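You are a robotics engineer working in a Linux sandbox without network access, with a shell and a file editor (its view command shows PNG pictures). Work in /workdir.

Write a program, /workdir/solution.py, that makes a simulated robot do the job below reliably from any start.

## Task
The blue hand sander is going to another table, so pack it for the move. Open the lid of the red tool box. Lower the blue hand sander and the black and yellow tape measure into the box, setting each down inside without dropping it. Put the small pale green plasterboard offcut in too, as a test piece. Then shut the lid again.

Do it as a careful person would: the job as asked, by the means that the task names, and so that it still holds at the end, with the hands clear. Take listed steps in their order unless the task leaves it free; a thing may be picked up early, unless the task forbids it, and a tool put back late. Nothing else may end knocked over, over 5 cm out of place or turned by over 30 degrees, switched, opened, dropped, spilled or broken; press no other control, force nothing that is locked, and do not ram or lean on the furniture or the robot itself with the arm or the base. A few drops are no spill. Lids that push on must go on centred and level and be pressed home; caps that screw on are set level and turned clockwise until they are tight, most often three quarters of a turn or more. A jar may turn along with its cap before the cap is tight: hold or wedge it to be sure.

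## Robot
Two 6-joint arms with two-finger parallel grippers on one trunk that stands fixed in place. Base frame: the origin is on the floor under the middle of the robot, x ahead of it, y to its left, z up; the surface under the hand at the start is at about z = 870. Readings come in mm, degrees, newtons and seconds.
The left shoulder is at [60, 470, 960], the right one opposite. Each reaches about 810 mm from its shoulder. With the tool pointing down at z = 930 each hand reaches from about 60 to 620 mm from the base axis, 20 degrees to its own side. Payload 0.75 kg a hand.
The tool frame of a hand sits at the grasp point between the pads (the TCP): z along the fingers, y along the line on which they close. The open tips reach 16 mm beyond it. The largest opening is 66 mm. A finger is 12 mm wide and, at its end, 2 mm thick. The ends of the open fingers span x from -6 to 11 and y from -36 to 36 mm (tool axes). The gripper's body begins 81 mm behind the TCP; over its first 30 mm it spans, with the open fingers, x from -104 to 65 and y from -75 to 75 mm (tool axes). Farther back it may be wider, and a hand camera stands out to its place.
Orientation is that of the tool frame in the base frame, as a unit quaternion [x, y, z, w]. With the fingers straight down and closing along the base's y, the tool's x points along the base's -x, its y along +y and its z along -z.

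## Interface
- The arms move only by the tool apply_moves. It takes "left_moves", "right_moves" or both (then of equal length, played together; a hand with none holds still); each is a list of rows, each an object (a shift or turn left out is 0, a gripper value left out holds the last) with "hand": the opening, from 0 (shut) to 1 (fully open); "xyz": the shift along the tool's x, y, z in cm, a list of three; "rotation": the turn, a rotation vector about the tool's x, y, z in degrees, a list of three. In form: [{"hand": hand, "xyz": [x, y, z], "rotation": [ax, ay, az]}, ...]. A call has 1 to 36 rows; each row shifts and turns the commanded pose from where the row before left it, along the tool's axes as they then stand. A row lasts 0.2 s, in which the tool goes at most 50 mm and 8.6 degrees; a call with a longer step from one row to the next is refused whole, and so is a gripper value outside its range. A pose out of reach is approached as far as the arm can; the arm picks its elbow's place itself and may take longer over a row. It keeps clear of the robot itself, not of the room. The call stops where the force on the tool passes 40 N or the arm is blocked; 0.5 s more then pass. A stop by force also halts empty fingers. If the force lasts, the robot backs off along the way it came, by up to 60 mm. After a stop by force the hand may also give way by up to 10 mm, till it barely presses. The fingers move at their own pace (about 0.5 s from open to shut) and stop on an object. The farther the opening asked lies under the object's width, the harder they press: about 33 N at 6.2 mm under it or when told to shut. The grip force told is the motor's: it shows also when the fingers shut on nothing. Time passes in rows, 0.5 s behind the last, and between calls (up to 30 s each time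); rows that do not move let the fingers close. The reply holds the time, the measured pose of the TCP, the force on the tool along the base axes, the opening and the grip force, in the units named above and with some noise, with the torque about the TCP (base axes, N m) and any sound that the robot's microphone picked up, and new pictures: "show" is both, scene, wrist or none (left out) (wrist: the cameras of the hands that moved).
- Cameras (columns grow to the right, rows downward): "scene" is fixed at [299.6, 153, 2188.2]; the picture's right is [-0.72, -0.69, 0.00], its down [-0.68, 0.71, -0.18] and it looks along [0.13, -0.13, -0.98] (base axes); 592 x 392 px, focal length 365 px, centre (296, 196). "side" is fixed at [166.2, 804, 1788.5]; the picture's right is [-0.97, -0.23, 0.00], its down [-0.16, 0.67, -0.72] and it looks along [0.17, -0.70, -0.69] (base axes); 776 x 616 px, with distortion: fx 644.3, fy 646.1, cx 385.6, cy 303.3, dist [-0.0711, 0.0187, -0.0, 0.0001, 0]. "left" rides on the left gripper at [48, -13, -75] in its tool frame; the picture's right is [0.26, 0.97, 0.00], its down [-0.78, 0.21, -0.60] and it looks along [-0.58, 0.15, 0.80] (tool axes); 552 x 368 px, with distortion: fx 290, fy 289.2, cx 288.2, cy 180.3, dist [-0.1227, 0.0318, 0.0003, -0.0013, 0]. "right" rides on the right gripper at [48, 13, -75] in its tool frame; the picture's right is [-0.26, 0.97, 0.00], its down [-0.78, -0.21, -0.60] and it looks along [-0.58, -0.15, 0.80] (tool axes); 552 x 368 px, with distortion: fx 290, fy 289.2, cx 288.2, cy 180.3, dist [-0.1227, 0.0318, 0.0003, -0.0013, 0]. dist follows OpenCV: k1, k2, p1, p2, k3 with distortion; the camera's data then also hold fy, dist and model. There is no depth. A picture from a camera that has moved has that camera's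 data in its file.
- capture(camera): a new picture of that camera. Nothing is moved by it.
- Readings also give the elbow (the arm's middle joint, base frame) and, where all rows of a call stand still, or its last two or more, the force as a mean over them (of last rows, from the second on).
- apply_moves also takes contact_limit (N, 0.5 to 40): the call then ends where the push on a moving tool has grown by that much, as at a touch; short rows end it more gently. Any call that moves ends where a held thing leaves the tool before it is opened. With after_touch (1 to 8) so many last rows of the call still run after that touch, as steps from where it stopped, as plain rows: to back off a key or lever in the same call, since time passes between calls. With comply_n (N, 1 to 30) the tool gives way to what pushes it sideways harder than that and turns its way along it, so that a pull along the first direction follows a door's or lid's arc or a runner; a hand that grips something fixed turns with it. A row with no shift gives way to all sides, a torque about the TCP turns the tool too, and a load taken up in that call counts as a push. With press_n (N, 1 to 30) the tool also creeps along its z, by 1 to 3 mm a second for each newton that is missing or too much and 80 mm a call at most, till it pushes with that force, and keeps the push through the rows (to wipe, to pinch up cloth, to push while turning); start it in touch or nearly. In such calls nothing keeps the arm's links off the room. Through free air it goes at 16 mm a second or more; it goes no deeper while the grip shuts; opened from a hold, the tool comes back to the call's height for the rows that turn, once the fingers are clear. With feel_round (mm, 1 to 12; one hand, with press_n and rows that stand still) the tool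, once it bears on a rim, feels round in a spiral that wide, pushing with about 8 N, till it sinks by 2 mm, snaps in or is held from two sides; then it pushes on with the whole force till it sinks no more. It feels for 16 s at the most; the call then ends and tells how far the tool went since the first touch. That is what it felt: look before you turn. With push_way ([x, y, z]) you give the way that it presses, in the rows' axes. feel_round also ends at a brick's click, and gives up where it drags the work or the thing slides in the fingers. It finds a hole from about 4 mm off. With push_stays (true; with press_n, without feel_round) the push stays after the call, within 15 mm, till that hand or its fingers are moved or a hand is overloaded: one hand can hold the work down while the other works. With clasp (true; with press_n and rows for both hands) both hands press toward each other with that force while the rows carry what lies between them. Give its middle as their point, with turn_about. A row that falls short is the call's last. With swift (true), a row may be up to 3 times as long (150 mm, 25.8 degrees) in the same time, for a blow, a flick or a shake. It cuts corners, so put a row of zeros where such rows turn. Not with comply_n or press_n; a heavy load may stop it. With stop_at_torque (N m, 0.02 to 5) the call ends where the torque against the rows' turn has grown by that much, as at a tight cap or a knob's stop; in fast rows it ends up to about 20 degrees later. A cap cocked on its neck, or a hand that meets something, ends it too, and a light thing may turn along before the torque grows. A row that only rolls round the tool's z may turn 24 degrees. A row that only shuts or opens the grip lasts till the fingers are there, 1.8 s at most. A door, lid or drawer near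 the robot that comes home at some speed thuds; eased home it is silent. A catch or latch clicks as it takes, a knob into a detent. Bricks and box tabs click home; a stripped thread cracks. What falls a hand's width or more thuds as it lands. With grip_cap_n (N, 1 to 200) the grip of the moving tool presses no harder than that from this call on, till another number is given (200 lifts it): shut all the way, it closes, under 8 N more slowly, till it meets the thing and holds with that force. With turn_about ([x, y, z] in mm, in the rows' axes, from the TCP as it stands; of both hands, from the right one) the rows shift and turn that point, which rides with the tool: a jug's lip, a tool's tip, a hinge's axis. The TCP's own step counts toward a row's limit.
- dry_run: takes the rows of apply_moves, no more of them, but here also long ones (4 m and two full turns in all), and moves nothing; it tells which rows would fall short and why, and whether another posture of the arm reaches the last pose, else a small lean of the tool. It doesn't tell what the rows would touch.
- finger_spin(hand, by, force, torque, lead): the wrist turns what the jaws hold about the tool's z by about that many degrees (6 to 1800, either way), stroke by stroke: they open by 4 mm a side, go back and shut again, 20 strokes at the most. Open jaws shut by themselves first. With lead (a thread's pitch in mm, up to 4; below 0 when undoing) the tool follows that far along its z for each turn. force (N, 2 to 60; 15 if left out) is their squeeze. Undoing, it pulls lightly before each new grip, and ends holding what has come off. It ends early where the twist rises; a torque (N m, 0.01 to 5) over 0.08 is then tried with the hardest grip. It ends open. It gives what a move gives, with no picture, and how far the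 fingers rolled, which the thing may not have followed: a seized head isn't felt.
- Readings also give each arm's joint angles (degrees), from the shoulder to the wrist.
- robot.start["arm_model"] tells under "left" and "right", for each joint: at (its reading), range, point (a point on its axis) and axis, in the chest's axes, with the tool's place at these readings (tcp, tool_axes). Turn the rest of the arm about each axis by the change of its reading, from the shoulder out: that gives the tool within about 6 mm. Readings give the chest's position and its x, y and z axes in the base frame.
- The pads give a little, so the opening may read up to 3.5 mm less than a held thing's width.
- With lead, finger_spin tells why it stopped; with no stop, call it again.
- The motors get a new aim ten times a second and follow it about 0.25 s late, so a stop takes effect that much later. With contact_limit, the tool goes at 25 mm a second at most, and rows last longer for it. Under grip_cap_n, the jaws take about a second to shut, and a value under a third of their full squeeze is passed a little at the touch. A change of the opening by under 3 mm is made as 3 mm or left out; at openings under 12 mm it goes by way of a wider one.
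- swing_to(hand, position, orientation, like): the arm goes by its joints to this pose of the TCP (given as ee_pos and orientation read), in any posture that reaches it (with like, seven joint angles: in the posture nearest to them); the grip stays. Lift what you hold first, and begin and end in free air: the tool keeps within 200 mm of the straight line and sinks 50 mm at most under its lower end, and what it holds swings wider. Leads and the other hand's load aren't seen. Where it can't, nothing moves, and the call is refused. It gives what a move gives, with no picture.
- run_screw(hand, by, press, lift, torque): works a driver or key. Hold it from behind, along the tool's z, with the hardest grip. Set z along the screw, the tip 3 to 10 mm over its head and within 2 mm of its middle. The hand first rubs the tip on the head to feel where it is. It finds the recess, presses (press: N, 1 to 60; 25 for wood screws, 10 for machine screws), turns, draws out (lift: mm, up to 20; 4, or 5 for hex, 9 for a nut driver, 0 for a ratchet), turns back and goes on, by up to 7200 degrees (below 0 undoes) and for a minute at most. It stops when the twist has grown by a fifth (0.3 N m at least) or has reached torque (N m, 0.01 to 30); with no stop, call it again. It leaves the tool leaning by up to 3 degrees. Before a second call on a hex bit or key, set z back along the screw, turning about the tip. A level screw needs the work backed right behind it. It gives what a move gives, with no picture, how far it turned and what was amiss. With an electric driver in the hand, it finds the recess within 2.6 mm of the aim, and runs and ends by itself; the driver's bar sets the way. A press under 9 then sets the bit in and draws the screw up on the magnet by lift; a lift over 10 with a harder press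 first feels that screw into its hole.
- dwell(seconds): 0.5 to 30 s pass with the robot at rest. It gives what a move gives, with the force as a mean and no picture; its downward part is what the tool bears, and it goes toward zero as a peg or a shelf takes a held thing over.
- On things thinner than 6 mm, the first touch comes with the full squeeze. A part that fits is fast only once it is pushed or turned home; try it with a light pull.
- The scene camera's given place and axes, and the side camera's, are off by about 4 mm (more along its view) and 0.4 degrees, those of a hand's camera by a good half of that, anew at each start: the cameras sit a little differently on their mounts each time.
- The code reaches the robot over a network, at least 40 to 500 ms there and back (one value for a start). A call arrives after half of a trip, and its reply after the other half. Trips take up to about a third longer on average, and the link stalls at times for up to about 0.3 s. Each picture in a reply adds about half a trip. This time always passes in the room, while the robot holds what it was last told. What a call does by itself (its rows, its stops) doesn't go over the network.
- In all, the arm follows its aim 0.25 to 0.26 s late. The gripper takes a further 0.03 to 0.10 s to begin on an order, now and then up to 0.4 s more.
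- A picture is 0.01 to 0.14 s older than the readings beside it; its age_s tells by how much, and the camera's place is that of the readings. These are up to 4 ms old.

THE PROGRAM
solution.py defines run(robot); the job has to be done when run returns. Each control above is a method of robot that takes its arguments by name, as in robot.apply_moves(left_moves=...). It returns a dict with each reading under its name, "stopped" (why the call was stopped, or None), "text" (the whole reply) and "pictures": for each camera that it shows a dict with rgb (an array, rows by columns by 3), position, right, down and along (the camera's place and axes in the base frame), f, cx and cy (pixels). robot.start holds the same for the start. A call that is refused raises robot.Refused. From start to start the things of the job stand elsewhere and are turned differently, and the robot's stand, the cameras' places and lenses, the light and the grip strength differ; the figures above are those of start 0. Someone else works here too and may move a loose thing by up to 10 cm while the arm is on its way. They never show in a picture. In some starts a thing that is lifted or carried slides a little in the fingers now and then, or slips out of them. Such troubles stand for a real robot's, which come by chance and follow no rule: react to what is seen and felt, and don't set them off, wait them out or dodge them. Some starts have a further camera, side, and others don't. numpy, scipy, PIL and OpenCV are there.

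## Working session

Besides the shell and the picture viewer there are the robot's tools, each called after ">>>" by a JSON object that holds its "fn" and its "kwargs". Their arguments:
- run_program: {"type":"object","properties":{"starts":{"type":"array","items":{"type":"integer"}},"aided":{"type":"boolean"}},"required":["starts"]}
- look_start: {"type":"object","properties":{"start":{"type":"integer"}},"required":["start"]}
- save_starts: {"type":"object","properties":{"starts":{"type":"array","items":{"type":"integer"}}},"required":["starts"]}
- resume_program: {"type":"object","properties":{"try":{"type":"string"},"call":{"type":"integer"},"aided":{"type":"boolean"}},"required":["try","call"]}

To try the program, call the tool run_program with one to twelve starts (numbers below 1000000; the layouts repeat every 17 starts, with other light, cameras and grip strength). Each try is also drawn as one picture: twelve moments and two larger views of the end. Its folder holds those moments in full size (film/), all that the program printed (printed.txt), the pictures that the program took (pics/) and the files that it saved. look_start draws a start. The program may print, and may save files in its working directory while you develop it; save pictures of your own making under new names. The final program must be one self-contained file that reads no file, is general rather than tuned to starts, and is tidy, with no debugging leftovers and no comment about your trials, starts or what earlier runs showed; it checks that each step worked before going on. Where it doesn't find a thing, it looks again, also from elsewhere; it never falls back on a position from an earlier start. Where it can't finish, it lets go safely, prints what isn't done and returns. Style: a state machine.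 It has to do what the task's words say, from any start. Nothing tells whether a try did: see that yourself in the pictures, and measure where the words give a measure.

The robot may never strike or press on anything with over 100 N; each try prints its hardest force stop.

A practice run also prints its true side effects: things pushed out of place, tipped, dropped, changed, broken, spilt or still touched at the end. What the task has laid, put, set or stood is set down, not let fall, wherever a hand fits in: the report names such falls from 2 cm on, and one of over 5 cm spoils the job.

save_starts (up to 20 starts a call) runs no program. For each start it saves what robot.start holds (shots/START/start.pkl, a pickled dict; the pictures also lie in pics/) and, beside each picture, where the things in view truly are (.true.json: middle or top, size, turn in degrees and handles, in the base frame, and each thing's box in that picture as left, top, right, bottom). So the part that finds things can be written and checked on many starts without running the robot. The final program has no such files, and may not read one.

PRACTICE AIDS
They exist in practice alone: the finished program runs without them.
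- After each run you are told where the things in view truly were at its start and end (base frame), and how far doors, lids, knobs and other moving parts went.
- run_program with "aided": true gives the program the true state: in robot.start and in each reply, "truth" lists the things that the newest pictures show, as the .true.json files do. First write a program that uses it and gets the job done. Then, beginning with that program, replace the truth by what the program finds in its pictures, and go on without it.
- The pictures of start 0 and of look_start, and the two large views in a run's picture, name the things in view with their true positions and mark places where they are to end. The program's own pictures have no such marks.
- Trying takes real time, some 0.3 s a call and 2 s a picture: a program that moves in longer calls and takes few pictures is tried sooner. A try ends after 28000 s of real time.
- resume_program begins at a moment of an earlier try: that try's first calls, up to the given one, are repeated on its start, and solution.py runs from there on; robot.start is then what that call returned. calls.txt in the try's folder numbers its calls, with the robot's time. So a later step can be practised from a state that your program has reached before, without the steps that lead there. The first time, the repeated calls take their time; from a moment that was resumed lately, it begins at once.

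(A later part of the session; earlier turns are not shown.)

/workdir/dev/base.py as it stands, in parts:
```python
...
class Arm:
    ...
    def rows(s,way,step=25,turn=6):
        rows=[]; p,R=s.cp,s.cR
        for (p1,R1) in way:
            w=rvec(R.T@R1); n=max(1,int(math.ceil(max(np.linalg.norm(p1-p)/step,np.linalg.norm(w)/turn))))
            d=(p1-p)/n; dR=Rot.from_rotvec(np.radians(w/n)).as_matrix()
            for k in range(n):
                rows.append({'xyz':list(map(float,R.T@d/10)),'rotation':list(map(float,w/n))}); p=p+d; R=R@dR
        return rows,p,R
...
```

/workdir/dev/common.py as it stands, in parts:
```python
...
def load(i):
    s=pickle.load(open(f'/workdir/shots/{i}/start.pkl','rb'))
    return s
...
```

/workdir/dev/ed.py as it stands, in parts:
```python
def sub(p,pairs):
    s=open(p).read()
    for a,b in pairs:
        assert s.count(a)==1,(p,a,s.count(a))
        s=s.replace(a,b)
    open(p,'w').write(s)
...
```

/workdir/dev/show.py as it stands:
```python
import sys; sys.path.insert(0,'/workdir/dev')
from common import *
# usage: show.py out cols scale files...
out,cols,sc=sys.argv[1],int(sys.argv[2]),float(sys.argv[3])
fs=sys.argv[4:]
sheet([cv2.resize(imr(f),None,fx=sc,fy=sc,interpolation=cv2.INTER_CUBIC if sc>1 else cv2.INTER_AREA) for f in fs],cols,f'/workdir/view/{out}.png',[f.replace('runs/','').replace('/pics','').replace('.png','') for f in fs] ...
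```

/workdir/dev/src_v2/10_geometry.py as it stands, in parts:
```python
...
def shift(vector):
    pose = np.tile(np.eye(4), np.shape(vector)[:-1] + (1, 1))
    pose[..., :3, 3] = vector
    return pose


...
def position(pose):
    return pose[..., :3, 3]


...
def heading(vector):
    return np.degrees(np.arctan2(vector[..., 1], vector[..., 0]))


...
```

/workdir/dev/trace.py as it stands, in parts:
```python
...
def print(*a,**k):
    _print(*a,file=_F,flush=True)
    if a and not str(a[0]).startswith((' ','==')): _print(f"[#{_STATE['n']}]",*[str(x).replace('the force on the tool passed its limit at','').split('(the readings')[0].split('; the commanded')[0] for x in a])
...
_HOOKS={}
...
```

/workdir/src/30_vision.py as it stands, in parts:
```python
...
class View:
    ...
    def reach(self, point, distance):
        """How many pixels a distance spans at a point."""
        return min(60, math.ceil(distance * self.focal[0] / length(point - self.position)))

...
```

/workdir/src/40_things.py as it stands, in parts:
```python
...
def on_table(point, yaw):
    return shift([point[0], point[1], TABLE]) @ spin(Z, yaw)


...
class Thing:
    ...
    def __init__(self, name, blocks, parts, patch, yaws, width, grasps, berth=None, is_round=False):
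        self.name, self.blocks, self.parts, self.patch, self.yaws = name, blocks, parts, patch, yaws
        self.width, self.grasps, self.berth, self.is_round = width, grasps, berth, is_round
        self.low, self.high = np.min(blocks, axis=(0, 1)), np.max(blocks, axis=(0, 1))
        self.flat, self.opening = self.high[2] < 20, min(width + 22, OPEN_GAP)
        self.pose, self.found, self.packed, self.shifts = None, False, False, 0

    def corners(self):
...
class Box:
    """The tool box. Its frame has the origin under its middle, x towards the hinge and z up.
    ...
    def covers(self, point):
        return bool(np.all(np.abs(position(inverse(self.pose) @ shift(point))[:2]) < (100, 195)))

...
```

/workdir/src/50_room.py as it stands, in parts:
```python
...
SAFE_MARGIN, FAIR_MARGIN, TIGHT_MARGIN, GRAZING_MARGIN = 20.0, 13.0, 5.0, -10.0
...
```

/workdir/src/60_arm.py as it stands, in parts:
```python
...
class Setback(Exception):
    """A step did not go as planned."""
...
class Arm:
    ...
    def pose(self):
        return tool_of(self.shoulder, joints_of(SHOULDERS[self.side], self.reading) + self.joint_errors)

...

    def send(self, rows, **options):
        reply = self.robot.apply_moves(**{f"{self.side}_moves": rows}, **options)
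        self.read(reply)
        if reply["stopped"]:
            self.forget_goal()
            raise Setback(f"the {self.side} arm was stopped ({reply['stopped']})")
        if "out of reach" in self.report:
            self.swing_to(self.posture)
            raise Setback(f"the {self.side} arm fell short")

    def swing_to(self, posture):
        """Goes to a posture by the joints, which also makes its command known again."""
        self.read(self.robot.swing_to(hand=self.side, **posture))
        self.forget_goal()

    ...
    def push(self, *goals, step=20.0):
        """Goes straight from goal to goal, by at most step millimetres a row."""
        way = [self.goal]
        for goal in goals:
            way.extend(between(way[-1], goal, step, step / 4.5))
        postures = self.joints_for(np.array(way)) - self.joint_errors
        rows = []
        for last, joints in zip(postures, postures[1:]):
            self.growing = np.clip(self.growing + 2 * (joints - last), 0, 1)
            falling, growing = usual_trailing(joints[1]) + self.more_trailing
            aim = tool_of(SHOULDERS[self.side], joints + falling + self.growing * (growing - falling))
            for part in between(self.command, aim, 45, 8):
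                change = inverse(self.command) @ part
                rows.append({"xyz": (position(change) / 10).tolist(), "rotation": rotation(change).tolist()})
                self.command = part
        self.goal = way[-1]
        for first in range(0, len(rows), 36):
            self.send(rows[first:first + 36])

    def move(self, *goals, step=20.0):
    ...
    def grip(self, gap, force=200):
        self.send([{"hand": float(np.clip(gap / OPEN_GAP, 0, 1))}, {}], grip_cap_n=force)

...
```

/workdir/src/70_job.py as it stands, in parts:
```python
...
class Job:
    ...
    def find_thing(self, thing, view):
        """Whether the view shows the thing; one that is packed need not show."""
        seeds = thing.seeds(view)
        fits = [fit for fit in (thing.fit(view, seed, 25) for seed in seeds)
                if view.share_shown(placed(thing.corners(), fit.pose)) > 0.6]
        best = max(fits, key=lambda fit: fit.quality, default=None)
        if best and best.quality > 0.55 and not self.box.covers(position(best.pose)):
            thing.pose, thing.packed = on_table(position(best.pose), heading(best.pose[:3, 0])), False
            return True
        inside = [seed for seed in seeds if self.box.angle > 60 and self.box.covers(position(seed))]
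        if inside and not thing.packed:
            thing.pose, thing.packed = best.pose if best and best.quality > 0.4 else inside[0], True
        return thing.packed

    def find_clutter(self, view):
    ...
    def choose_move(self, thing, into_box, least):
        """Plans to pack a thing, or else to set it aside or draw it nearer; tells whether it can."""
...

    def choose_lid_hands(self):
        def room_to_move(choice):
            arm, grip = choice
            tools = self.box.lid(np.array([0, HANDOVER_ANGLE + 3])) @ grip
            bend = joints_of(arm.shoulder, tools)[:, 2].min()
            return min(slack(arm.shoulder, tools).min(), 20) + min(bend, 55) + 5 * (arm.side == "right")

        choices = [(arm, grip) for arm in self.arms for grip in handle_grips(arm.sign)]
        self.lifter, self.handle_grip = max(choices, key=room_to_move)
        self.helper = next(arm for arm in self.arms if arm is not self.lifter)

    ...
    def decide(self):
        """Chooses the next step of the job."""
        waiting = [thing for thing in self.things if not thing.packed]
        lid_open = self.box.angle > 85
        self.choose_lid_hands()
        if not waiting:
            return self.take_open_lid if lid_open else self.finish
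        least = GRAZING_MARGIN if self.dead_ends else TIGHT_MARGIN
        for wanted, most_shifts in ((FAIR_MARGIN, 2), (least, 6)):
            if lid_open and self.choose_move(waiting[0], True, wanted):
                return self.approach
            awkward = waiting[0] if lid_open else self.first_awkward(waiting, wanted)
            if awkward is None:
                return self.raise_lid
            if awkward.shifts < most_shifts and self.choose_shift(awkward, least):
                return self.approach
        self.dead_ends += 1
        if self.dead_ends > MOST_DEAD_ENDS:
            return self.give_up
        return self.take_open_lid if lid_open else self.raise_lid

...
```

>>> {"fn": "run_program", "kwargs": {"starts": [58,59,60,61,62,63,64,65], "aided": true}}

```text
start 58: the program ran to its end; ended at 404 s after 244 calls; force stops 0; side effects: none; picture: runs/026_start58/film.png
truly, at the start (base frame, mm): fitter's tool box lid middle [372.0, -100.0, 1037.0], turned to -0.0 degrees (shut 0.0, open 105.0); hand sander middle [359.0, 277.0, 911.0], turned 45.0 degrees; fitter's tool box middle [373.0, -100.0, 931.0], turned -89.0 degrees; tape measure middle [293.0, -348.0, 903.0], turned 26.0 degrees; plasterboard offcut middle [650.0, -468.0, 880.0], turned 27.0 degrees; steel pipe middle [477.0, 472.0, 902.0], turned -90.0 degrees
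truly, at the end (base frame, mm): fitter's tool box lid middle [371.0, -102.0, 1037.0], turned to -0.0 degrees (shut 0.0, open 105.0); hand sander middle [338.0, -14.0, 915.0], turned -92.0 degrees; fitter's tool box middle [372.0, -102.0, 931.0], turned -92.0 degrees; tape measure middle [411.0, -128.0, 907.0], turned 42.0 degrees; plasterboard offcut middle [383.0, -234.0, 880.0], turned -77.0 degrees; steel pipe middle [477.0, 472.0, 902.0], turned -90.0 degrees
truly, parts that move: fitter's tool box lid turns from 0 (shut) to 105 (open) degrees: -0 at the start, -0 to 105 on the way, -0 at the end
[#115] INJECT tape measure carry
[#117] carry: the tape measure slipped out of the hand
[#244] done: the sander, the tape measure and the offcut are in the box, and its lid is shut
pick set_down raise_lid pick set_down pick recover pick set_down pick set_down take_open_lid finish t=403.6

start 59: the program ran to its end; ended at 414 s after 257 calls; force stops 0; side effects: none; picture: runs/026_start59/film.png
truly, at the start (base frame, mm): fitter's tool box lid middle [401.0, -1.0, 1037.0], turned to -0.0 degrees (shut 0.0, open 105.0); hand sander middle [395.0, 401.0, 911.0], turned -62.0 degrees; fitter's tool box middle [402.0, -1.0, 931.0], turned -81.0 degrees; tape measure middle [493.0, -399.0, 903.0], turned -18.0 degrees; plasterboard offcut middle [654.0, -355.0, 880.0], turned -46.0 degrees; steel pipe middle [527.0, 572.0, 902.0], turned -90.0 degrees
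truly, at the end (base frame, mm): fitter's tool box lid middle [407.0, -1.0, 1037.0], turned to -0.0 degrees (shut 0.0, open 105.0); hand sander middle [360.0, 79.0, 915.0], turned -79.0 degrees; fitter's tool box middle [408.0, 0.0, 931.0], turned -80.0 degrees; tape measure middle [446.0, -18.0, 907.0], turned 54.0 degrees; plasterboard offcut middle [414.0, -117.0, 880.0], turned -110.0 degrees; steel pipe middle [527.0, 572.0, 902.0], turned -90.0 degrees
truly, parts that move: fitter's tool box lid turns from 0 (shut) to 105 (open) degrees: -0 at the start, -0 to 105 on the way, -0 at the end
[#133] INJECT tape measure carry
[#135] carry: the tape measure slipped out of the hand
[#257] done: the sander, the tape measure and the offcut are in the box, and its lid is shut
pick set_down raise_lid pick set_down pick recover pick set_down pick set_down take_open_lid finish t=413.6

start 60: the program ran to its end; ended at 443 s after 283 calls; force stops 0; side effects: tape was dropped, not set down; picture: runs/026_start60/film.png
truly, at the start (base frame, mm): fitter's tool box lid middle [370.0, -119.0, 1037.0], turned to -0.0 degrees (shut 0.0, open 105.0); hand sander middle [388.0, 211.0, 911.0], turned -172.0 degrees; fitter's tool box middle [371.0, -119.0, 931.0], turned -104.0 degrees; tape measure middle [326.0, -495.0, 903.0], turned -92.0 degrees; plasterboard offcut middle [598.0, -311.0, 880.0], turned 77.0 degrees; steel pipe middle [477.0, 472.0, 902.0], turned -90.0 degrees
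truly, at the end (base frame, mm): fitter's tool box lid middle [380.0, -116.0, 1037.0], turned to -0.0 degrees (shut 0.0, open 105.0); hand sander middle [368.0, -18.0, 915.0], turned -105.0 degrees; fitter's tool box middle [381.0, -117.0, 931.0], turned -104.0 degrees; tape measure middle [362.0, -180.0, 907.0], turned -152.0 degrees; plasterboard offcut middle [448.0, -57.0, 880.0], turned 164.0 degrees; steel pipe middle [477.0, 472.0, 902.0], turned -90.0 degrees
truly, parts that move: fitter's tool box lid turns from 0 (shut) to 105 (open) degrees: -0 at the start, -0 to 105 on the way, -0 at the end
[#122] INJECT tape measure set_down
[#146] set_down: the tape measure slipped out of the hand
[#221] set_down: something is in the way of the plasterboard offcut
[#283] done: the sander, the tape measure and the offcut are in the box, and its lid is shut
pick set_down raise_lid pick set_down pick set_down recover pick set_down pick set_down recover set_down take_open_lid finish t=443.0

start 61: the program ran to its end; ended at 378 s after 227 calls; force stops 0; side effects: hand sander was dropped, not set down; picture: runs/026_start61/film.png
truly, at the start (base frame, mm): fitter's tool box lid middle [437.0, -44.0, 1037.0], turned to -0.0 degrees (shut 0.0, open 105.0); hand sander middle [500.0, 284.0, 911.0], turned -50.0 degrees; fitter's tool box middle [438.0, -44.0, 931.0], turned -102.0 degrees; tape measure middle [400.0, -341.0, 903.0], turned 55.0 degrees; plasterboard offcut middle [651.0, -441.0, 880.0], turned 75.0 degrees; steel pipe middle [577.0, 472.0, 902.0], turned -90.0 degrees
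truly, at the end (base frame, mm): fitter's tool box lid middle [446.0, -41.0, 1037.0], turned to -0.0 degrees (shut 0.0, open 105.0); hand sander middle [495.0, 34.0, 915.0], turned -109.0 degrees; fitter's tool box middle [447.0, -41.0, 931.0], turned -101.0 degrees; tape measure middle [480.0, -90.0, 907.0], turned -12.0 degrees; plasterboard offcut middle [416.0, -150.0, 880.0], turned -132.0 degrees; steel pipe middle [577.0, 472.0, 902.0], turned -90.0 degrees
truly, parts that move: fitter's tool box lid turns from 0 (shut) to 105 (open) degrees: -0 at the start, -0 to 105 on the way, -0 at the end
[#84] INJECT hand sander set_down
[#100] set_down: the hand sander slipped out of the hand
[#227] done: the sander, the tape measure and the offcut are in the box, and its lid is shut
drag raise_lid pick set_down recover pick set_down pick set_down take_open_lid finish t=377.5

start 62: the program ran to its end; ended at 464 s after 271 calls; force stops 0; side effects: none; picture: runs/026_start62/film.png
truly, at the start (base frame, mm): fitter's tool box lid middle [393.0, -76.0, 1037.0], turned to -0.0 degrees (shut 0.0, open 105.0); hand sander middle [454.0, 261.0, 911.0], turned -109.0 degrees; fitter's tool box middle [394.0, -76.0, 931.0], turned -91.0 degrees; tape measure middle [309.0, -413.0, 903.0], turned 26.0 degrees; plasterboard offcut middle [644.0, -341.0, 880.0], turned -130.0 degrees; steel pipe middle [477.0, 472.0, 902.0], turned -90.0 degrees
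truly, at the end (base frame, mm): fitter's tool box lid middle [397.0, -74.0, 1037.0], turned to -0.0 degrees (shut 0.0, open 105.0); hand sander middle [370.0, 12.0, 915.0], turned -92.0 degrees; fitter's tool box middle [398.0, -74.0, 931.0], turned -92.0 degrees; tape measure middle [435.0, -102.0, 907.0], turned 42.0 degrees; plasterboard offcut middle [376.0, -191.0, 880.0], turned 59.0 degrees; steel pipe middle [477.0, 472.0, 902.0], turned -90.0 degrees
truly, parts that move: fitter's tool box lid turns from 0 (shut) to 105 (open) degrees: -0 at the start, -0 to 105 on the way, -0 at the end
[#174] INJECT plasterboard offcut carry
[#176] carry: the plasterboard offcut slipped out of the hand
[#271] done: the sander, the tape measure and the offcut are in the box, and its lid is shut
raise_lid pick set_down pick set_down pick set_down pick recover pick set_down take_open_lid finish t=463.4

start 63: the program ran to its end; ended at 496 s after 262 calls; force stops 0; side effects: none; picture: runs/026_start63/film.png
truly, at the start (base frame, mm): fitter's tool box lid middle [415.0, 44.0, 1037.0], turned to -0.0 degrees (shut 0.0, open 105.0); hand sander middle [475.0, 380.0, 911.0], turned -119.0 degrees; fitter's tool box middle [416.0, 44.0, 931.0], turned -84.0 degrees; tape measure middle [438.0, -367.0, 903.0], turned -114.0 degrees; plasterboard offcut middle [614.0, -282.0, 880.0], turned -144.0 degrees; steel pipe middle [527.0, 572.0, 902.0], turned -90.0 degrees
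truly, at the end (base frame, mm): fitter's tool box lid middle [424.0, 45.0, 1037.0], turned to -0.0 degrees (shut 0.0, open 105.0); hand sander middle [376.0, 127.0, 915.0], turned 97.0 degrees; fitter's tool box middle [425.0, 46.0, 931.0], turned -83.0 degrees; tape measure middle [465.0, 17.0, 907.0], turned -114.0 degrees; plasterboard offcut middle [412.0, -74.0, 880.0], turned -128.0 degrees; steel pipe middle [527.0, 572.0, 902.0], turned -90.0 degrees
truly, parts that move: fitter's tool box lid turns from 0 (shut) to 105 (open) degrees: -0 at the start, -0 to 105 on the way, -0 at the end
[#173] INJECT plasterboard offcut carry
[#175] carry: the plasterboard offcut slipped out of the hand
[#262] done: the sander, the tape measure and the offcut are in the box, and its lid is shut
pick set_down raise_lid pick set_down pick set_down pick recover pick set_down take_open_lid finish t=494.9

start 64: the program ran to its end; ended at 407 s after 245 calls; force stops 0; side effects: none; picture: runs/026_start64/film.png
truly, at the start (base frame, mm): fitter's tool box lid middle [361.0, -42.0, 1037.0], turned to -0.0 degrees (shut 0.0, open 105.0); hand sander middle [433.0, 289.0, 911.0], turned 38.0 degrees; fitter's tool box middle [362.0, -42.0, 931.0], turned -84.0 degrees; tape measure middle [552.0, -418.0, 903.0], turned -109.0 degrees; plasterboard offcut middle [724.0, -358.0, 880.0], turned 158.0 degrees; steel pipe middle [527.0, 472.0, 902.0], turned -90.0 degrees
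truly, at the end (base frame, mm): fitter's tool box lid middle [377.0, -28.0, 1037.0], turned to -0.0 degrees (shut 0.0, open 105.0); hand sander middle [336.0, 59.0, 915.0], turned -81.0 degrees; fitter's tool box middle [378.0, -28.0, 931.0], turned -82.0 degrees; tape measure middle [424.0, -51.0, 907.0], turned -127.0 degrees; plasterboard offcut middle [384.0, -149.0, 880.0], turned -112.0 degrees; steel pipe middle [527.0, 472.0, 902.0], turned -90.0 degrees
truly, parts that move: fitter's tool box lid turns from 0 (shut) to 105 (open) degrees: -0 at the start, -0 to 105 on the way, -0 at the end
[#91] INJECT hand sander carry
[#93] carry: the hand sander slipped out of the hand
[#245] done: the sander, the tape measure and the offcut are in the box, and its lid is shut
pick set_down raise_lid pick recover pick set_down pick set_down pick set_down take_open_lid finish t=406.4

start 65: the program ran to its end; ended at 425 s after 250 calls; force stops 0; side effects: none; picture: runs/026_start65/film.png
truly, at the start (base frame, mm): fitter's tool box lid middle [385.0, -16.0, 1037.0], turned to -0.0 degrees (shut 0.0, open 105.0); hand sander middle [480.0, 327.0, 911.0], turned -92.0 degrees; fitter's tool box middle [386.0, -16.0, 931.0], turned -97.0 degrees; tape measure middle [501.0, -391.0, 903.0], turned -118.0 degrees; plasterboard offcut middle [665.0, -495.0, 880.0], turned 116.0 degrees; steel pipe middle [527.0, 472.0, 902.0], turned -90.0 degrees
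truly, at the end (base frame, mm): fitter's tool box lid middle [390.0, -19.0, 1037.0], turned to -0.0 degrees (shut 0.0, open 105.0); hand sander middle [371.0, 73.0, 915.0], turned -99.0 degrees; fitter's tool box middle [391.0, -19.0, 931.0], turned -99.0 degrees; tape measure middle [440.0, -53.0, 907.0], turned -147.0 degrees; plasterboard offcut middle [357.0, -131.0, 880.0], turned -130.0 degrees; steel pipe middle [527.0, 472.0, 902.0], turned -90.0 degrees
truly, parts that move: fitter's tool box lid turns from 0 (shut) to 105 (open) degrees: -0 at the start, -0 to 105 on the way, -0 at the end
[#86] INJECT hand sander carry
[#88] carry: the hand sander slipped out of the hand
[#239] ease_shut: the right arm fell short
[#250] done: the sander, the tape measure and the offcut are in the box, and its lid is shut
pick set_down raise_lid pick recover pick set_down pick set_down pick set_down take_open_lid recover finish t=424.9
```

```bash
cd /workdir/dev; sed -n '/== ease_shut/,$p' ../runs/026_start65/trace.txt | head -32; python3 - <<'E'
import pickle,glob
for f in sorted(glob.glob('../runs/0[12][0-9]_*/log.pkl')):
    if '019_' in f: continue
    try: st,log=pickle.load(open(f,'rb'))
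    except Exception as e: continue
    calls=[(m,k,r) for m,k,r in log if m!='state']
    for i,(m,k,r) in enumerate(calls):
        for l in r.get('text','').split('\n'):
            if 'out of reach' in l: print(f[8:20],i+1,l,[r[s+'_joint angles'] for s in ('left','right') if s+'_moves' in k],k)
E
```

```text
== ease_shut #230
   #231 t388 l ease_shut n3 p[ 350.  194. 1038.] e[-1.2 -1.7  2.8] r1.0 lag2.9 g49.5 F[ 1 -2  8]
   #232 t391 l leave_lid<ease_shut n8 p[ 268.  209. 1032.] e[ 1.1  1.1 -3. ] r0.8 lag-5.1 g49.5 F[  3 -13  -7]
   #233 t392 l grip<leave_lid n2 p[ 267.  210. 1032.] e[ 0.5  1.8 -2.8] r0.9 lag-5.0 g65.4 F[  4 -12  -7]
   #234 t393 r swing_handle<turn_by_handle n3 p[ 398.  -54. 1091.] e[-3.1  1.3 -4.3] r1.2 lag-19.8 g21.9 F[14 11  4]
   #235 t395 r swing_handle<turn_by_handle n8 p[ 387.  -51. 1079.] e[-1.6  1.8 -5. ] r0.7 lag-23.3 g21.9 F[11  9  3]
   #236 t397 r swing_handle<turn_by_handle n3 p[ 381.  -50. 1071.] e[-1.1  1.6 -4.7] r0.8 lag-26.9 g21.9 F[12 11  0]
   #237 t398 r swing_handle<ease_shut n1 p[ 380.  -50. 1070.] e[-0.4  1.3 -3.6] r0.5 lag-29.8 g21.9 F[14 16  0] heard: click
   #239 t400 r grip<leave_handle n2 p[ 380.  -50. 1069.] e[0. 0. 0.] r0.0 lag0.0 g55.8 F[2 1 6]
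ease_shut: the right arm fell short
== recover #239
   #240 t401 l wait<recover n2 p[ 267.  211. 1033.] e[ 0.   2.9 -2.5] r0.8 lag-4.7 g65.4 F[ 2 -8 -6]
   #241 t402 r wait<recover n2 p[ 379.  -50. 1068.] e[-0.4  0.1 -1.3] r0.3 lag-1.2 g55.8 F[1 0 5]
   #242 t403 l grip<recover n2 p[ 267.  211. 1033.] e[-0.1  3.  -2.4] r0.8 lag-4.6 g65.4 F[ 2 -7 -7]
   #243 t404 l grip<recover n2 p[ 267.  211. 1033.] e[-0.1  3.1 -2.3] r0.8 lag-4.5 g65.4 F[ 1 -6 -7]
   #244 t405 r grip<recover n2 p[ 379.  -50. 1067.] e[-0.6  0.  -2.1] r0.3 lag-2.0 g55.8 F[ 0 -1  4]
   #245 t408 r back_off<recover n9 p[ 374.  -78. 1095.] e[  0.6  -1.5 -10.5] r1.4 lag-24.6 g55.8 F[ 1  1 -9]
   #246 t410 r grip<recover n2 p[ 374.  -79. 1095.] e[  0.9  -2.  -10.5] r1.4 lag-24.7 g66.0 F[-3 -3 -3]
== survey #246
   #247 t418 l travel<park n36 p[ 298.  467. 1138.] e[ -2.3  -2.6 -20.3] r8.5 lag-21.7 g65.4 F[ -9   0 -11]
   #248 t419 l travel<park n2 p[ 301.  469. 1158.] e[ 0.5 -0.4 -0.6] r0.4 lag-0.2 g65.4 F[ -8  -1 -10]
   #249 t425 r travel<park n27 p[ 301. -471. 1154.] e[ 0.9 -1.  -4.2] r0.9 lag-10.2 g66.0 F[ 2  1 -8]
  #250 box True [389. -10. 870.] -8.5 0 q0.97 m141 x[ 3.5 -0.4 -0.2  0.   0.   0.3  1. ]
   hand sander True [367.  79. 875.] -98.5 True
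   tape measure True [420. -40. 875.] 36.5 True
   plasterboard offcut True [ 357. -122.  875.] 51.5 True
== decide #250
== finish #250
done: the sander, the tape measure and the offcut are in the box, and its lid is shut
022_start48/ 220 right hand out of reach, approached as far as the arm can: row 1 (row 1: the arm can't take that pose from this posture; short by 0.0 mm and 3.0 degrees) [[41.9, 6.7, 0.0, 93.5, 37.6, 42.1, -60.5]] {'right_moves': [{'hand': 0.8484848484848485}, {}], 'grip_cap_n': 200}
026_start65/ 238 right hand out of reach, approached as far as the arm can: row 1 (row 1: the arm can't take that pose from this posture; short by 0.0 mm and 3.0 degrees) [[41.2, 8.5, 0.0, 90.7, 40.7, 47.1, -58.6]] {'right_moves': [{'hand': 0.8484848484848485}, {}], 'grip_cap_n': 200}
```

```bash
cd /workdir/dev; python3 - <<'E'
from ed import *
sub('../src/60_arm.py',[
('''    def send(self, rows, **options):
        reply''','''    def send(self, rows, **options):
        """Plays the rows; tells whether their poses were all within reach."""
        reply'''),
('''        if "out of reach" in self.report:
            self.swing_to(self.posture)
            raise Setback(f"the {self.side} arm fell short")
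''','''        reached = "out of reach" not in self.report
        if not reached:
            self.swing_to(self.posture)
        return reached
'''),
('''            self.send(rows[first:first + 36])
''','''            if not self.send(rows[first:first + 36]):
                raise Setback(f"the {self.side} arm fell short")
''')])
sub('../src/40_things.py',[
("        self.pose, self.found, self.packed, self.shifts = None, False, False, 0\n",
 "        self.pose, self.shifts = None, 0\n        self.found = self.packed = self.fell_in = False\n")])
sub('../src/70_job.py',[
('''        if best and best.quality > 0.55 and not self.box.covers(position(best.pose)):
            thing.pose, thing.packed = on_table(position(best.pose), heading(best.pose[:3, 0])), False
            return True
        inside = [seed for seed in seeds if self.box.angle > 60 and self.box.covers(position(seed))]
        if inside and not thing.packed:
            thing.pose, thing.packed = best.pose if best and best.quality > 0.4 else inside[0], True
        return thing.packed
''','''        pose = on_table(position(best.pose), heading(best.pose[:3, 0])) if best and best.quality > 0.55 else None
        if pose is not None and not self.box.covers(position(pose)):
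            thing.pose, thing.packed, thing.fell_in = pose, False, False
            return True
        inside = [seed for seed in seeds if self.box.angle > 60 and self.box.covers(position(seed))]
        if inside and not thing.packed:
            thing.pose = shift(Box.FLOOR * Z) @ (inside[0] if pose is None else pose)
            thing.packed, thing.fell_in = True, pose is not None
        return thing.packed
'''),
('''    def choose_lid_hands(self):''','''    def choose_retaking(self):
        """Plans to take up a thing that fell into the box, to set it down properly; tells whether it can."""
        for thing in self.things:
            if thing.fell_in and thing.shifts < 4 and self.choose_move(thing, True, TIGHT_MARGIN):
                thing.packed, thing.fell_in, thing.shifts = False, False, thing.shifts + 1
                return True
        return False

    def choose_lid_hands(self):'''),
('''        self.choose_lid_hands()
        if not waiting:''','''        self.choose_lid_hands()
        if lid_open and self.choose_retaking():
            return self.approach
        if not waiting:'''),
])
E
cat > x5.py <<'E'
# fault injection: the load leaves the hand over the box
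_F5={'done':0}
def _kind(j): return int(abs(j.robot.start['truth'][0]['centre'][0]*7+j.robot.start['left_wrist_force'][0]*10))
def _drop(j,when):
    k=_kind(j)
    if not _F5['done'] and j.into_box and j.thing is j.things[k%3]:
        _F5['done']=1; print('INJECT',j.thing.name,when); j.arm.grip(60); j.arm.grip(0); raise Setback('left the tool')
_HOOKS['set_down']=lambda j:_drop(j,'set_down')
E
./build.sh dev/x5.py
```

```text
(no output)
```

>>> {"fn": "run_program", "kwargs": {"starts": [66,67,68,69,70,71], "aided": true}}

```text
start 66: the program ran to its end; ended at 360 s after 185 calls; force stops 0; side effects: plasterboard offcut was dropped, not set down; plasterboard offcut was let fall 15 cm into its place; picture: runs/027_start66/film.png
truly, at the start (base frame, mm): fitter's tool box lid middle [379.0, 0.0, 1037.0], turned to -0.0 degrees (shut 0.0, open 105.0); hand sander middle [466.0, 328.0, 911.0], turned 75.0 degrees; fitter's tool box middle [380.0, 0.0, 931.0], turned -101.0 degrees; tape measure middle [357.0, -301.0, 903.0], turned -163.0 degrees; plasterboard offcut middle [592.0, -334.0, 880.0], turned -178.0 degrees; steel pipe middle [527.0, 522.0, 902.0], turned -90.0 degrees
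truly, at the end (base frame, mm): fitter's tool box lid middle [392.0, 9.0, 1037.0], turned to -0.0 degrees (shut 0.0, open 105.0); hand sander middle [382.0, 103.0, 915.0], turned 81.0 degrees; fitter's tool box middle [393.0, 8.0, 931.0], turned -99.0 degrees; tape measure middle [427.0, -36.0, 907.0], turned -145.0 degrees; plasterboard offcut middle [361.0, -107.0, 880.0], turned -144.0 degrees; steel pipe middle [527.0, 522.0, 902.0], turned -90.0 degrees
truly, parts that move: fitter's tool box lid turns from 0 (shut) to 105 (open) degrees: -0 at the start, -0 to 105 on the way, -0 at the end
[#136] INJECT plasterboard offcut set_down
[#138] set_down: left the tool
[#185] done: the sander, the tape measure and the offcut are in the box, and its lid is shut
raise_lid pick set_down pick set_down pick set_down recover take_open_lid finish t=359.7

start 67: the program ran to its end; ended at 362 s after 215 calls; force stops 0; side effects: tape was dropped, not set down; picture: runs/027_start67/film.png
truly, at the start (base frame, mm): fitter's tool box lid middle [464.0, -73.0, 1037.0], turned to -0.0 degrees (shut 0.0, open 105.0); hand sander middle [503.0, 276.0, 911.0], turned 17.0 degrees; fitter's tool box middle [465.0, -73.0, 931.0], turned -88.0 degrees; tape measure middle [391.0, -465.0, 903.0], turned 0.0 degrees; plasterboard offcut middle [719.0, -457.0, 880.0], turned -62.0 degrees; steel pipe middle [577.0, 422.0, 902.0], turned -90.0 degrees
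truly, at the end (base frame, mm): fitter's tool box lid middle [470.0, -74.0, 1037.0], turned to -0.0 degrees (shut 0.0, open 105.0); hand sander middle [431.0, 3.0, 915.0], turned -89.0 degrees; fitter's tool box middle [471.0, -74.0, 931.0], turned -88.0 degrees; tape measure middle [536.0, -65.0, 907.0], turned 75.0 degrees; plasterboard offcut middle [476.0, -141.0, 880.0], turned 47.0 degrees; steel pipe middle [577.0, 422.0, 902.0], turned -90.0 degrees
truly, parts that move: fitter's tool box lid turns from 0 (shut) to 105 (open) degrees: -0 at the start, -0 to 105 on the way, -0 at the end
[#64] approach: the hand sander is not where it was expected
[#86] slid True q0.71 m53 x[-2.1 17.5  5.3 -1.1 -3.2  0.3]
[#119] INJECT tape measure set_down
[#121] set_down: left the tool
[#215] done: the sander, the tape measure and the offcut are in the box, and its lid is shut
drag raise_lid recover pick set_down pick set_down recover pick set_down take_open_lid finish t=362.1

start 68: the program ran to its end; ended at 368 s after 195 calls; force stops 0; side effects: plasterboard offcut was dropped, not set down; plasterboard offcut was let fall 16 cm into its place; picture: runs/027_start68/film.png
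truly, at the start (base frame, mm): fitter's tool box lid middle [464.0, -23.0, 1037.0], turned to -0.0 degrees (shut 0.0, open 105.0); hand sander middle [462.0, 330.0, 911.0], turned -107.0 degrees; fitter's tool box middle [465.0, -23.0, 931.0], turned -109.0 degrees; tape measure middle [443.0, -432.0, 903.0], turned -113.0 degrees; plasterboard offcut middle [655.0, -442.0, 880.0], turned -29.0 degrees; steel pipe middle [577.0, 522.0, 902.0], turned -90.0 degrees
truly, at the end (base frame, mm): fitter's tool box lid middle [468.0, -23.0, 1037.0], turned to -0.0 degrees (shut 0.0, open 105.0); hand sander middle [467.0, 65.0, 915.0], turned -108.0 degrees; fitter's tool box middle [469.0, -24.0, 931.0], turned -109.0 degrees; tape measure middle [498.0, -58.0, 907.0], turned -156.0 degrees; plasterboard offcut middle [446.0, -141.0, 880.0], turned -91.0 degrees; steel pipe middle [577.0, 522.0, 902.0], turned -90.0 degrees
truly, parts that move: fitter's tool box lid turns from 0 (shut) to 105 (open) degrees: -0 at the start, -0 to 105 on the way, -0 at the end
[#48] approach: the hand sander is not where it was expected
[#145] INJECT plasterboard offcut set_down
[#147] set_down: left the tool
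[#195] done: the sander, the tape measure and the offcut are in the box, and its lid is shut
raise_lid recover pick set_down pick set_down pick set_down recover take_open_lid finish t=368.0

start 69: the program ran to its end; ended at 489 s after 291 calls; force stops 0; side effects: hand sander was dropped, not set down; picture: runs/027_start69/film.png
truly, at the start (base frame, mm): fitter's tool box lid middle [448.0, 41.0, 1037.0], turned to -0.0 degrees (shut 0.0, open 105.0); hand sander middle [462.0, 420.0, 911.0], turned 142.0 degrees; fitter's tool box middle [449.0, 41.0, 931.0], turned -85.0 degrees; tape measure middle [538.0, -342.0, 903.0], turned 75.0 degrees; plasterboard offcut middle [643.0, -345.0, 880.0], turned -106.0 degrees; steel pipe middle [527.0, 572.0, 902.0], turned -90.0 degrees
truly, at the end (base frame, mm): fitter's tool box lid middle [459.0, 45.0, 1037.0], turned to -0.0 degrees (shut 0.0, open 105.0); hand sander middle [410.0, 120.0, 915.0], turned 91.0 degrees; fitter's tool box middle [460.0, 46.0, 931.0], turned -83.0 degrees; tape measure middle [508.0, 27.0, 907.0], turned 63.0 degrees; plasterboard offcut middle [470.0, -88.0, 880.0], turned -38.0 degrees; steel pipe middle [527.0, 572.0, 902.0], turned -90.0 degrees
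truly, parts that move: fitter's tool box lid turns from 0 (shut) to 105 (open) degrees: -0 at the start, -0 to 105 on the way, -0 at the end
[#101] INJECT hand sander set_down
[#103] set_down: left the tool
[#113] approach: the tape measure is not where it was expected
[#126] pick: the tape measure is not where it was expected
[#137] approach: the tape measure is not where it was expected
[#150] approach: the tape measure is not where it was expected
[#163] approach: the tape measure is not where it was expected
[#291] done: the sander, the tape measure and the offcut are in the box, and its lid is shut
pick set_down raise_lid pick set_down recover recover pick recover recover recover recover pick set_down pick set_down take_open_lid finish t=489.1

start 70: the program ran to its end; ended at 366 s after 215 calls; force stops 0; side effects: none; picture: runs/027_start70/film.png
truly, at the start (base frame, mm): fitter's tool box lid middle [418.0, -46.0, 1037.0], turned to -0.0 degrees (shut 0.0, open 105.0); hand sander middle [390.0, 271.0, 911.0], turned 173.0 degrees; fitter's tool box middle [419.0, -46.0, 931.0], turned -91.0 degrees; tape measure middle [502.0, -336.0, 903.0], turned 57.0 degrees; plasterboard offcut middle [617.0, -373.0, 880.0], turned 143.0 degrees; steel pipe middle [527.0, 522.0, 902.0], turned -90.0 degrees
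truly, at the end (base frame, mm): fitter's tool box lid middle [425.0, -47.0, 1037.0], turned to -0.0 degrees (shut 0.0, open 105.0); hand sander middle [394.0, 38.0, 915.0], turned 88.0 degrees; fitter's tool box middle [426.0, -47.0, 931.0], turned -92.0 degrees; tape measure middle [468.0, -84.0, 907.0], turned 42.0 degrees; plasterboard offcut middle [413.0, -162.0, 880.0], turned 73.0 degrees; steel pipe middle [527.0, 522.0, 902.0], turned -90.0 degrees
truly, parts that move: fitter's tool box lid turns from 0 (shut) to 105 (open) degrees: -0 at the start, -0 to 105 on the way, -0 at the end
[#59] INJECT hand sander set_down
[#61] set_down: left the tool
[#215] done: the sander, the tape measure and the offcut are in the box, and its lid is shut
raise_lid pick set_down recover pick set_down pick set_down pick set_down take_open_lid finish t=365.7

start 71: the program ran to its end; ended at 364 s after 209 calls; force stops 0; side effects: tape was dropped, not set down; picture: runs/027_start71/film.png
truly, at the start (base frame, mm): fitter's tool box lid middle [419.0, 10.0, 1037.0], turned to -0.0 degrees (shut 0.0, open 105.0); hand sander middle [449.0, 328.0, 911.0], turned -174.0 degrees; fitter's tool box middle [420.0, 10.0, 931.0], turned -82.0 degrees; tape measure middle [335.0, -369.0, 903.0], turned -72.0 degrees; plasterboard offcut middle [672.0, -339.0, 880.0], turned -68.0 degrees; steel pipe middle [527.0, 522.0, 902.0], turned -90.0 degrees
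truly, at the end (base frame, mm): fitter's tool box lid middle [433.0, 10.0, 1037.0], turned to -0.0 degrees (shut 0.0, open 105.0); hand sander middle [397.0, 97.0, 915.0], turned 99.0 degrees; fitter's tool box middle [434.0, 10.0, 931.0], turned -82.0 degrees; tape measure middle [481.0, -8.0, 907.0], turned 52.0 degrees; plasterboard offcut middle [454.0, -77.0, 880.0], turned 53.0 degrees; steel pipe middle [527.0, 522.0, 902.0], turned -90.0 degrees
truly, parts that move: fitter's tool box lid turns from 0 (shut) to 105 (open) degrees: -0 at the start, -0 to 105 on the way, -0 at the end
[#65] pick: the hand sander has moved
[#124] INJECT tape measure set_down
[#126] set_down: left the tool
[#209] done: the sander, the tape measure and the offcut are in the box, and its lid is shut
drag raise_lid pick recover pick set_down pick set_down recover pick set_down take_open_lid finish t=363.8
```

```bash
cd /workdir; grep -v '^   #' runs/027_start69/trace.txt | sed -n '/INJECT/,$p' | head -90 | cut -c1-140; ls runs/027_start69/*.png | tr '\n' ' '
```

```text
INJECT hand sander set_down
set_down: left the tool
== recover #103
== survey #109
  #111 box True [450.  48. 870.] 6.7 105 q0.70 m153 x[-1.1 -0.1 -0.3  0.  -0.  -0.  -0. ]
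   hand sander True [403.  68. 875.] -88.5 True
   tape measure True [ 533. -339.  870.] 76.7 False
   plasterboard offcut True [ 385. -463.  870.] -61.3 False
== decide #111
  move tape measure True 13.0 tilt 36 joints [ -0.  37.  75.  40.  64. -94.] spot [ 45. -25.   5.] 60.0
== approach #111
   tape measure False [ 533. -339.  870.] 76.7 False
  #113 sight the tape measure is not where it was expected [ 533. -339.  870.] 76.7 q0.48 m35 x[-10.9 -43.2  -6.4   0.2  -0.9  -1.7]
approach: the tape measure is not where it was expected
== recover #113
== survey #120
  #122 box True [450.  48. 870.] 6.7 105 q0.70 m153 x[-1.1 -0.1 -0.3  0.  -0.   0.  -0. ]
   hand sander True [403.  67. 875.] -88.5 True
   tape measure True [ 534. -339.  870.] 72.2 False
   plasterboard offcut True [ 385. -463.  870.] -61.9 False
== decide #122
  move tape measure True 13.0 tilt 36 joints [  0.  36.  78.  40.  61. -91.] spot [ 45. -25.   5.] 60.0
== approach #122
   tape measure True [ 529. -343.  870.] 79.6 False
  #124 sight 7.433474386755311 [ 529. -343.  870.] 79.6 q0.56 m43 x[-14.7 -41.5  -7.    1.2   2.5  -2.8]
== pick #124
   tape measure False [ 529. -343.  870.] 79.6 False
  #126 sight the tape measure is not where it was expected [ 529. -343.  870.] 79.6 q0.49 m29 x[ 1.  -2.8 -6.4 -0.1 -0.3 -3.6]
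pick: the tape measure is not where it was expected
== recover #126
== survey #133
  #135 box True [450.  48. 870.] 6.7 105 q0.70 m154 x[-0.9 -0.1 -0.3  0.  -0.   0.  -0. ]
   hand sander True [403.  67. 875.] -88.5 True
   tape measure True [ 534. -339.  870.] 72.2 False
   plasterboard offcut True [ 386. -463.  870.] -61.6 False
== decide #135
  move tape measure True 13.0 tilt 36 joints [  0.  36.  78.  40.  61. -91.] spot [ 45. -25.   5.] 60.0
== approach #135
   tape measure False [ 534. -339.  870.] 72.2 False
  #137 sight the tape measure is not where it was expected [ 534. -339.  870.] 72.2 q0.51 m39 x[-13.9 -41.5  -7.2   0.6   1.1  -4. ]
approach: the tape measure is not where it was expected
== recover #137
== survey #144
  #146 box True [450.  48. 870.] 6.7 105 q0.70 m153 x[-1.3 -0.2 -0.3  0.  -0.   0.  -0. ]
   hand sander True [403.  67. 875.] -88.5 True
   tape measure True [ 533. -339.  870.] 76.2 False
   plasterboard offcut True [ 385. -463.  870.] -61.5 False
== decide #146
  move tape measure True 13.0 tilt 36 joints [ -0.  37.  76.  40.  64. -93.] spot [ 45. -25.   5.] 60.0
== approach #146
  #148 sight 10.645422510204838 [ 529. -347.  864.] 75.3 q0.53 m33 x[-3.5 -8.  -6.  -0.2 -0.6 -0.9]
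   tape measure False [ 529. -347.  864.] 75.3 False
  #150 sight the tape measure is not where it was expected [ 529. -347.  864.] 75.3 q0.50 m35 x[ 1.   1.3  0.5 -0.6 -0.9 -0.3]
approach: the tape measure is not where it was expected
== recover #150
== survey #157
  #159 box True [450.  48. 870.] 6.7 105 q0.70 m154 x[-1.2 -0.2 -0.3  0.  -0.  -0.  -0. ]
   hand sander True [403.  67. 875.] -88.5 True
   tape measure True [ 534. -339.  870.] 71.7 False
   plasterboard offcut True [ 385. -463.  870.] -61.6 False
== decide #159
  move tape measure True 13.0 tilt 36 joints [  0.  36.  78.  40.  60. -90.] spot [ 45. -25.   5.] 60.0
== approach #159
  #161 sight 9.224132624455363 [ 530. -344.  863.] 77.1 q0.56 m37 x[-3.9 -4.6 -6.9  0.  -0.1  5.4]
   tape measure False [ 530. -344.  863.] 77.1 False
  #163 sight the tape measure is not where it was expected [ 530. -344.  863.] 77.1 q0.50 m35 x[ 0.3  0.6 -0.7 -0.1  0.1 -1.7]
approach: the tape measure is not where it was expected
== recover #163
== survey #170
  #172 box True [450.  48. 870.] 6.7 105 q0.70 m153 x[-1.1 -0.1 -0.3  0.  -0.  -0.  -0. ]
   hand sander True [403.  67. 875.] -88.5 True
   tape measure True [ 534. -339.  870.] 72.3 False
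   plasterboard offcut True [ 385. -463.  870.] -61.2 False
== decide #172
  move tape measure True 13.0 tilt 36 joints [  0.  36.  78.  40.  61. -91.] spot [ 45. -25.   5.] 60.0
== approach #172
  #174 sight 11.061930688024425 [ 529. -348.  865.] 73.7 q0.52 m33 x[-3.5 -8.5 -5.3 -0.3 -1.8  1.4]
  #176 sight 2.4237984858874233 [ 530. -347.  867.] 74.0 q0.52 m38 x[ 1.2  0.2  2.3 -0.3 -0.6  0.3]
== pick #176
  #178 sight 5.361613403594218 [ 529. -344.  864.] 79.3 q0.55 m36 x[-1.1  3.2 -3.4 -0.1  0.4  5.4]
== carry #183
  #184 box True [449.  48. 870.] 6.7 105 q0.70 m153 x[-1.3 -0.1 -0.3  0.  -0.   0.  -0. ]
  #187 load False q0.47 m18 x[-1.1 -1.  -0.3 -0.3 -0.4 -0.3]
  #188 box True [450.  48. 870.] 6.7 105 q0.70 m113 x[-1.8 -0.1 -0.3  0.  -0.  -0.  -0. ]
== set_down #188
== survey #207
  #209 box True [450.  48. 870.] 6.7 105 q0.70 m154 x[-1.1 -0.1 -0.4  0.  -0.  -0.  -0. ]
   hand sander True [403.  68. 875.] -88.5 True
   tape measure True [497.  29. 875.] 66.7 True
   plasterboard offcut True [ 385. -463.  870.] -61.4 False
runs/027_start69/film.png runs/027_start69/fit001.png runs/027_start69/fit003.png runs/027_start69/fit006.png runs/027_start69/fit009.png runs/027_start69/fit011.png runs/027_start69/fit030.png runs/027_start69/fit048.png runs/027_start69/fit053.png runs/027_start69/fit066.png runs/027_start69/fit074.png runs/027_start69/fit086.png runs/027_start69/fit088.png runs/027_start69/fit091.png runs/027_start69/fit098.png runs/027_start69/fit100.png runs/027_start69/fit101.png runs/027_start69/fit111.png runs/027_start69/fit113.png runs/027_start69/fit122.png runs/027_start69/fit124.png runs/027_start69/fit126.png runs/027_start69/fit135.png runs/027_start69/fit137.png runs/027_start69/fit146.png runs/027_start69/fit148.png runs/027_start69/fit150.png runs/027_start69/fit159.png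 runs/027_start69/fit161.png runs/027_start69/fit163.png runs/027_start69/fit172.png runs/027_start69/fit174.png runs/027_start69/fit176.png runs/027_start69/fit178.png runs/027_start69/fit184.png runs/027_start69/fit187.png runs/027_start69/fit188.png runs/027_start69/fit209.png runs/027_start69/fit211.png runs/027_start69/fit213.png runs/027_start69/fit215.png runs/027_start69/fit229.png runs/027_start69/fit232.png runs/027_start69/fit233.png runs/027_start69/fit251.png runs/027_start69/fit255.png runs/027_start69/fit270.png runs/027_start69/fit291.png 
```

```bash
cd /workdir/dev; R=../runs/027_start69; python3 show.py a 2 1.2 $R/fit113.png $R/fit126.png $R/fit150.png $R/fit111.png; for f in ../runs/02[01267]_*/trace.txt; do awk '/move tape/{t=1} /move (hand|plas)/{t=0} t&&/sight/{for(i=1;i<=NF;i++) if($i~/^q0/) printf "%s ",substr($i,2)}' $f; echo -n "| "; done
```

```text
0.80 0.84 | 0.77 0.75 | 0.88 0.76 0.71 | 0.71 0.70 | 0.77 0.80 | 0.73 0.82 | 0.74 0.73 | 0.54 0.58 | 0.65 0.72 | 0.78 0.83 | 0.80 0.83 | 0.66 0.68 0.73 | 0.64 0.56 0.58 | 0.62 0.67 | 0.71 0.74 | 0.74 0.80 | 0.84 0.62 | 0.69 0.70 | 0.83 0.84 | 0.66 0.78 | 0.81 0.83 0.82 0.90 0.81 0.87 | 0.84 0.90 0.73 0.91 | 0.66 0.69 | 0.75 0.87 | 0.78 0.82 | 0.69 0.72 0.75 | 0.61 0.64 | 0.61 0.65 | 0.83 0.85 | 0.70 0.82 | 0.59 0.61 0.66 | 0.48 0.56 0.49 0.51 0.53 0.50 0.56 0.50 0.52 0.52 0.55 | 0.73 0.77 | 0.68 0.74 0.73 | 
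```

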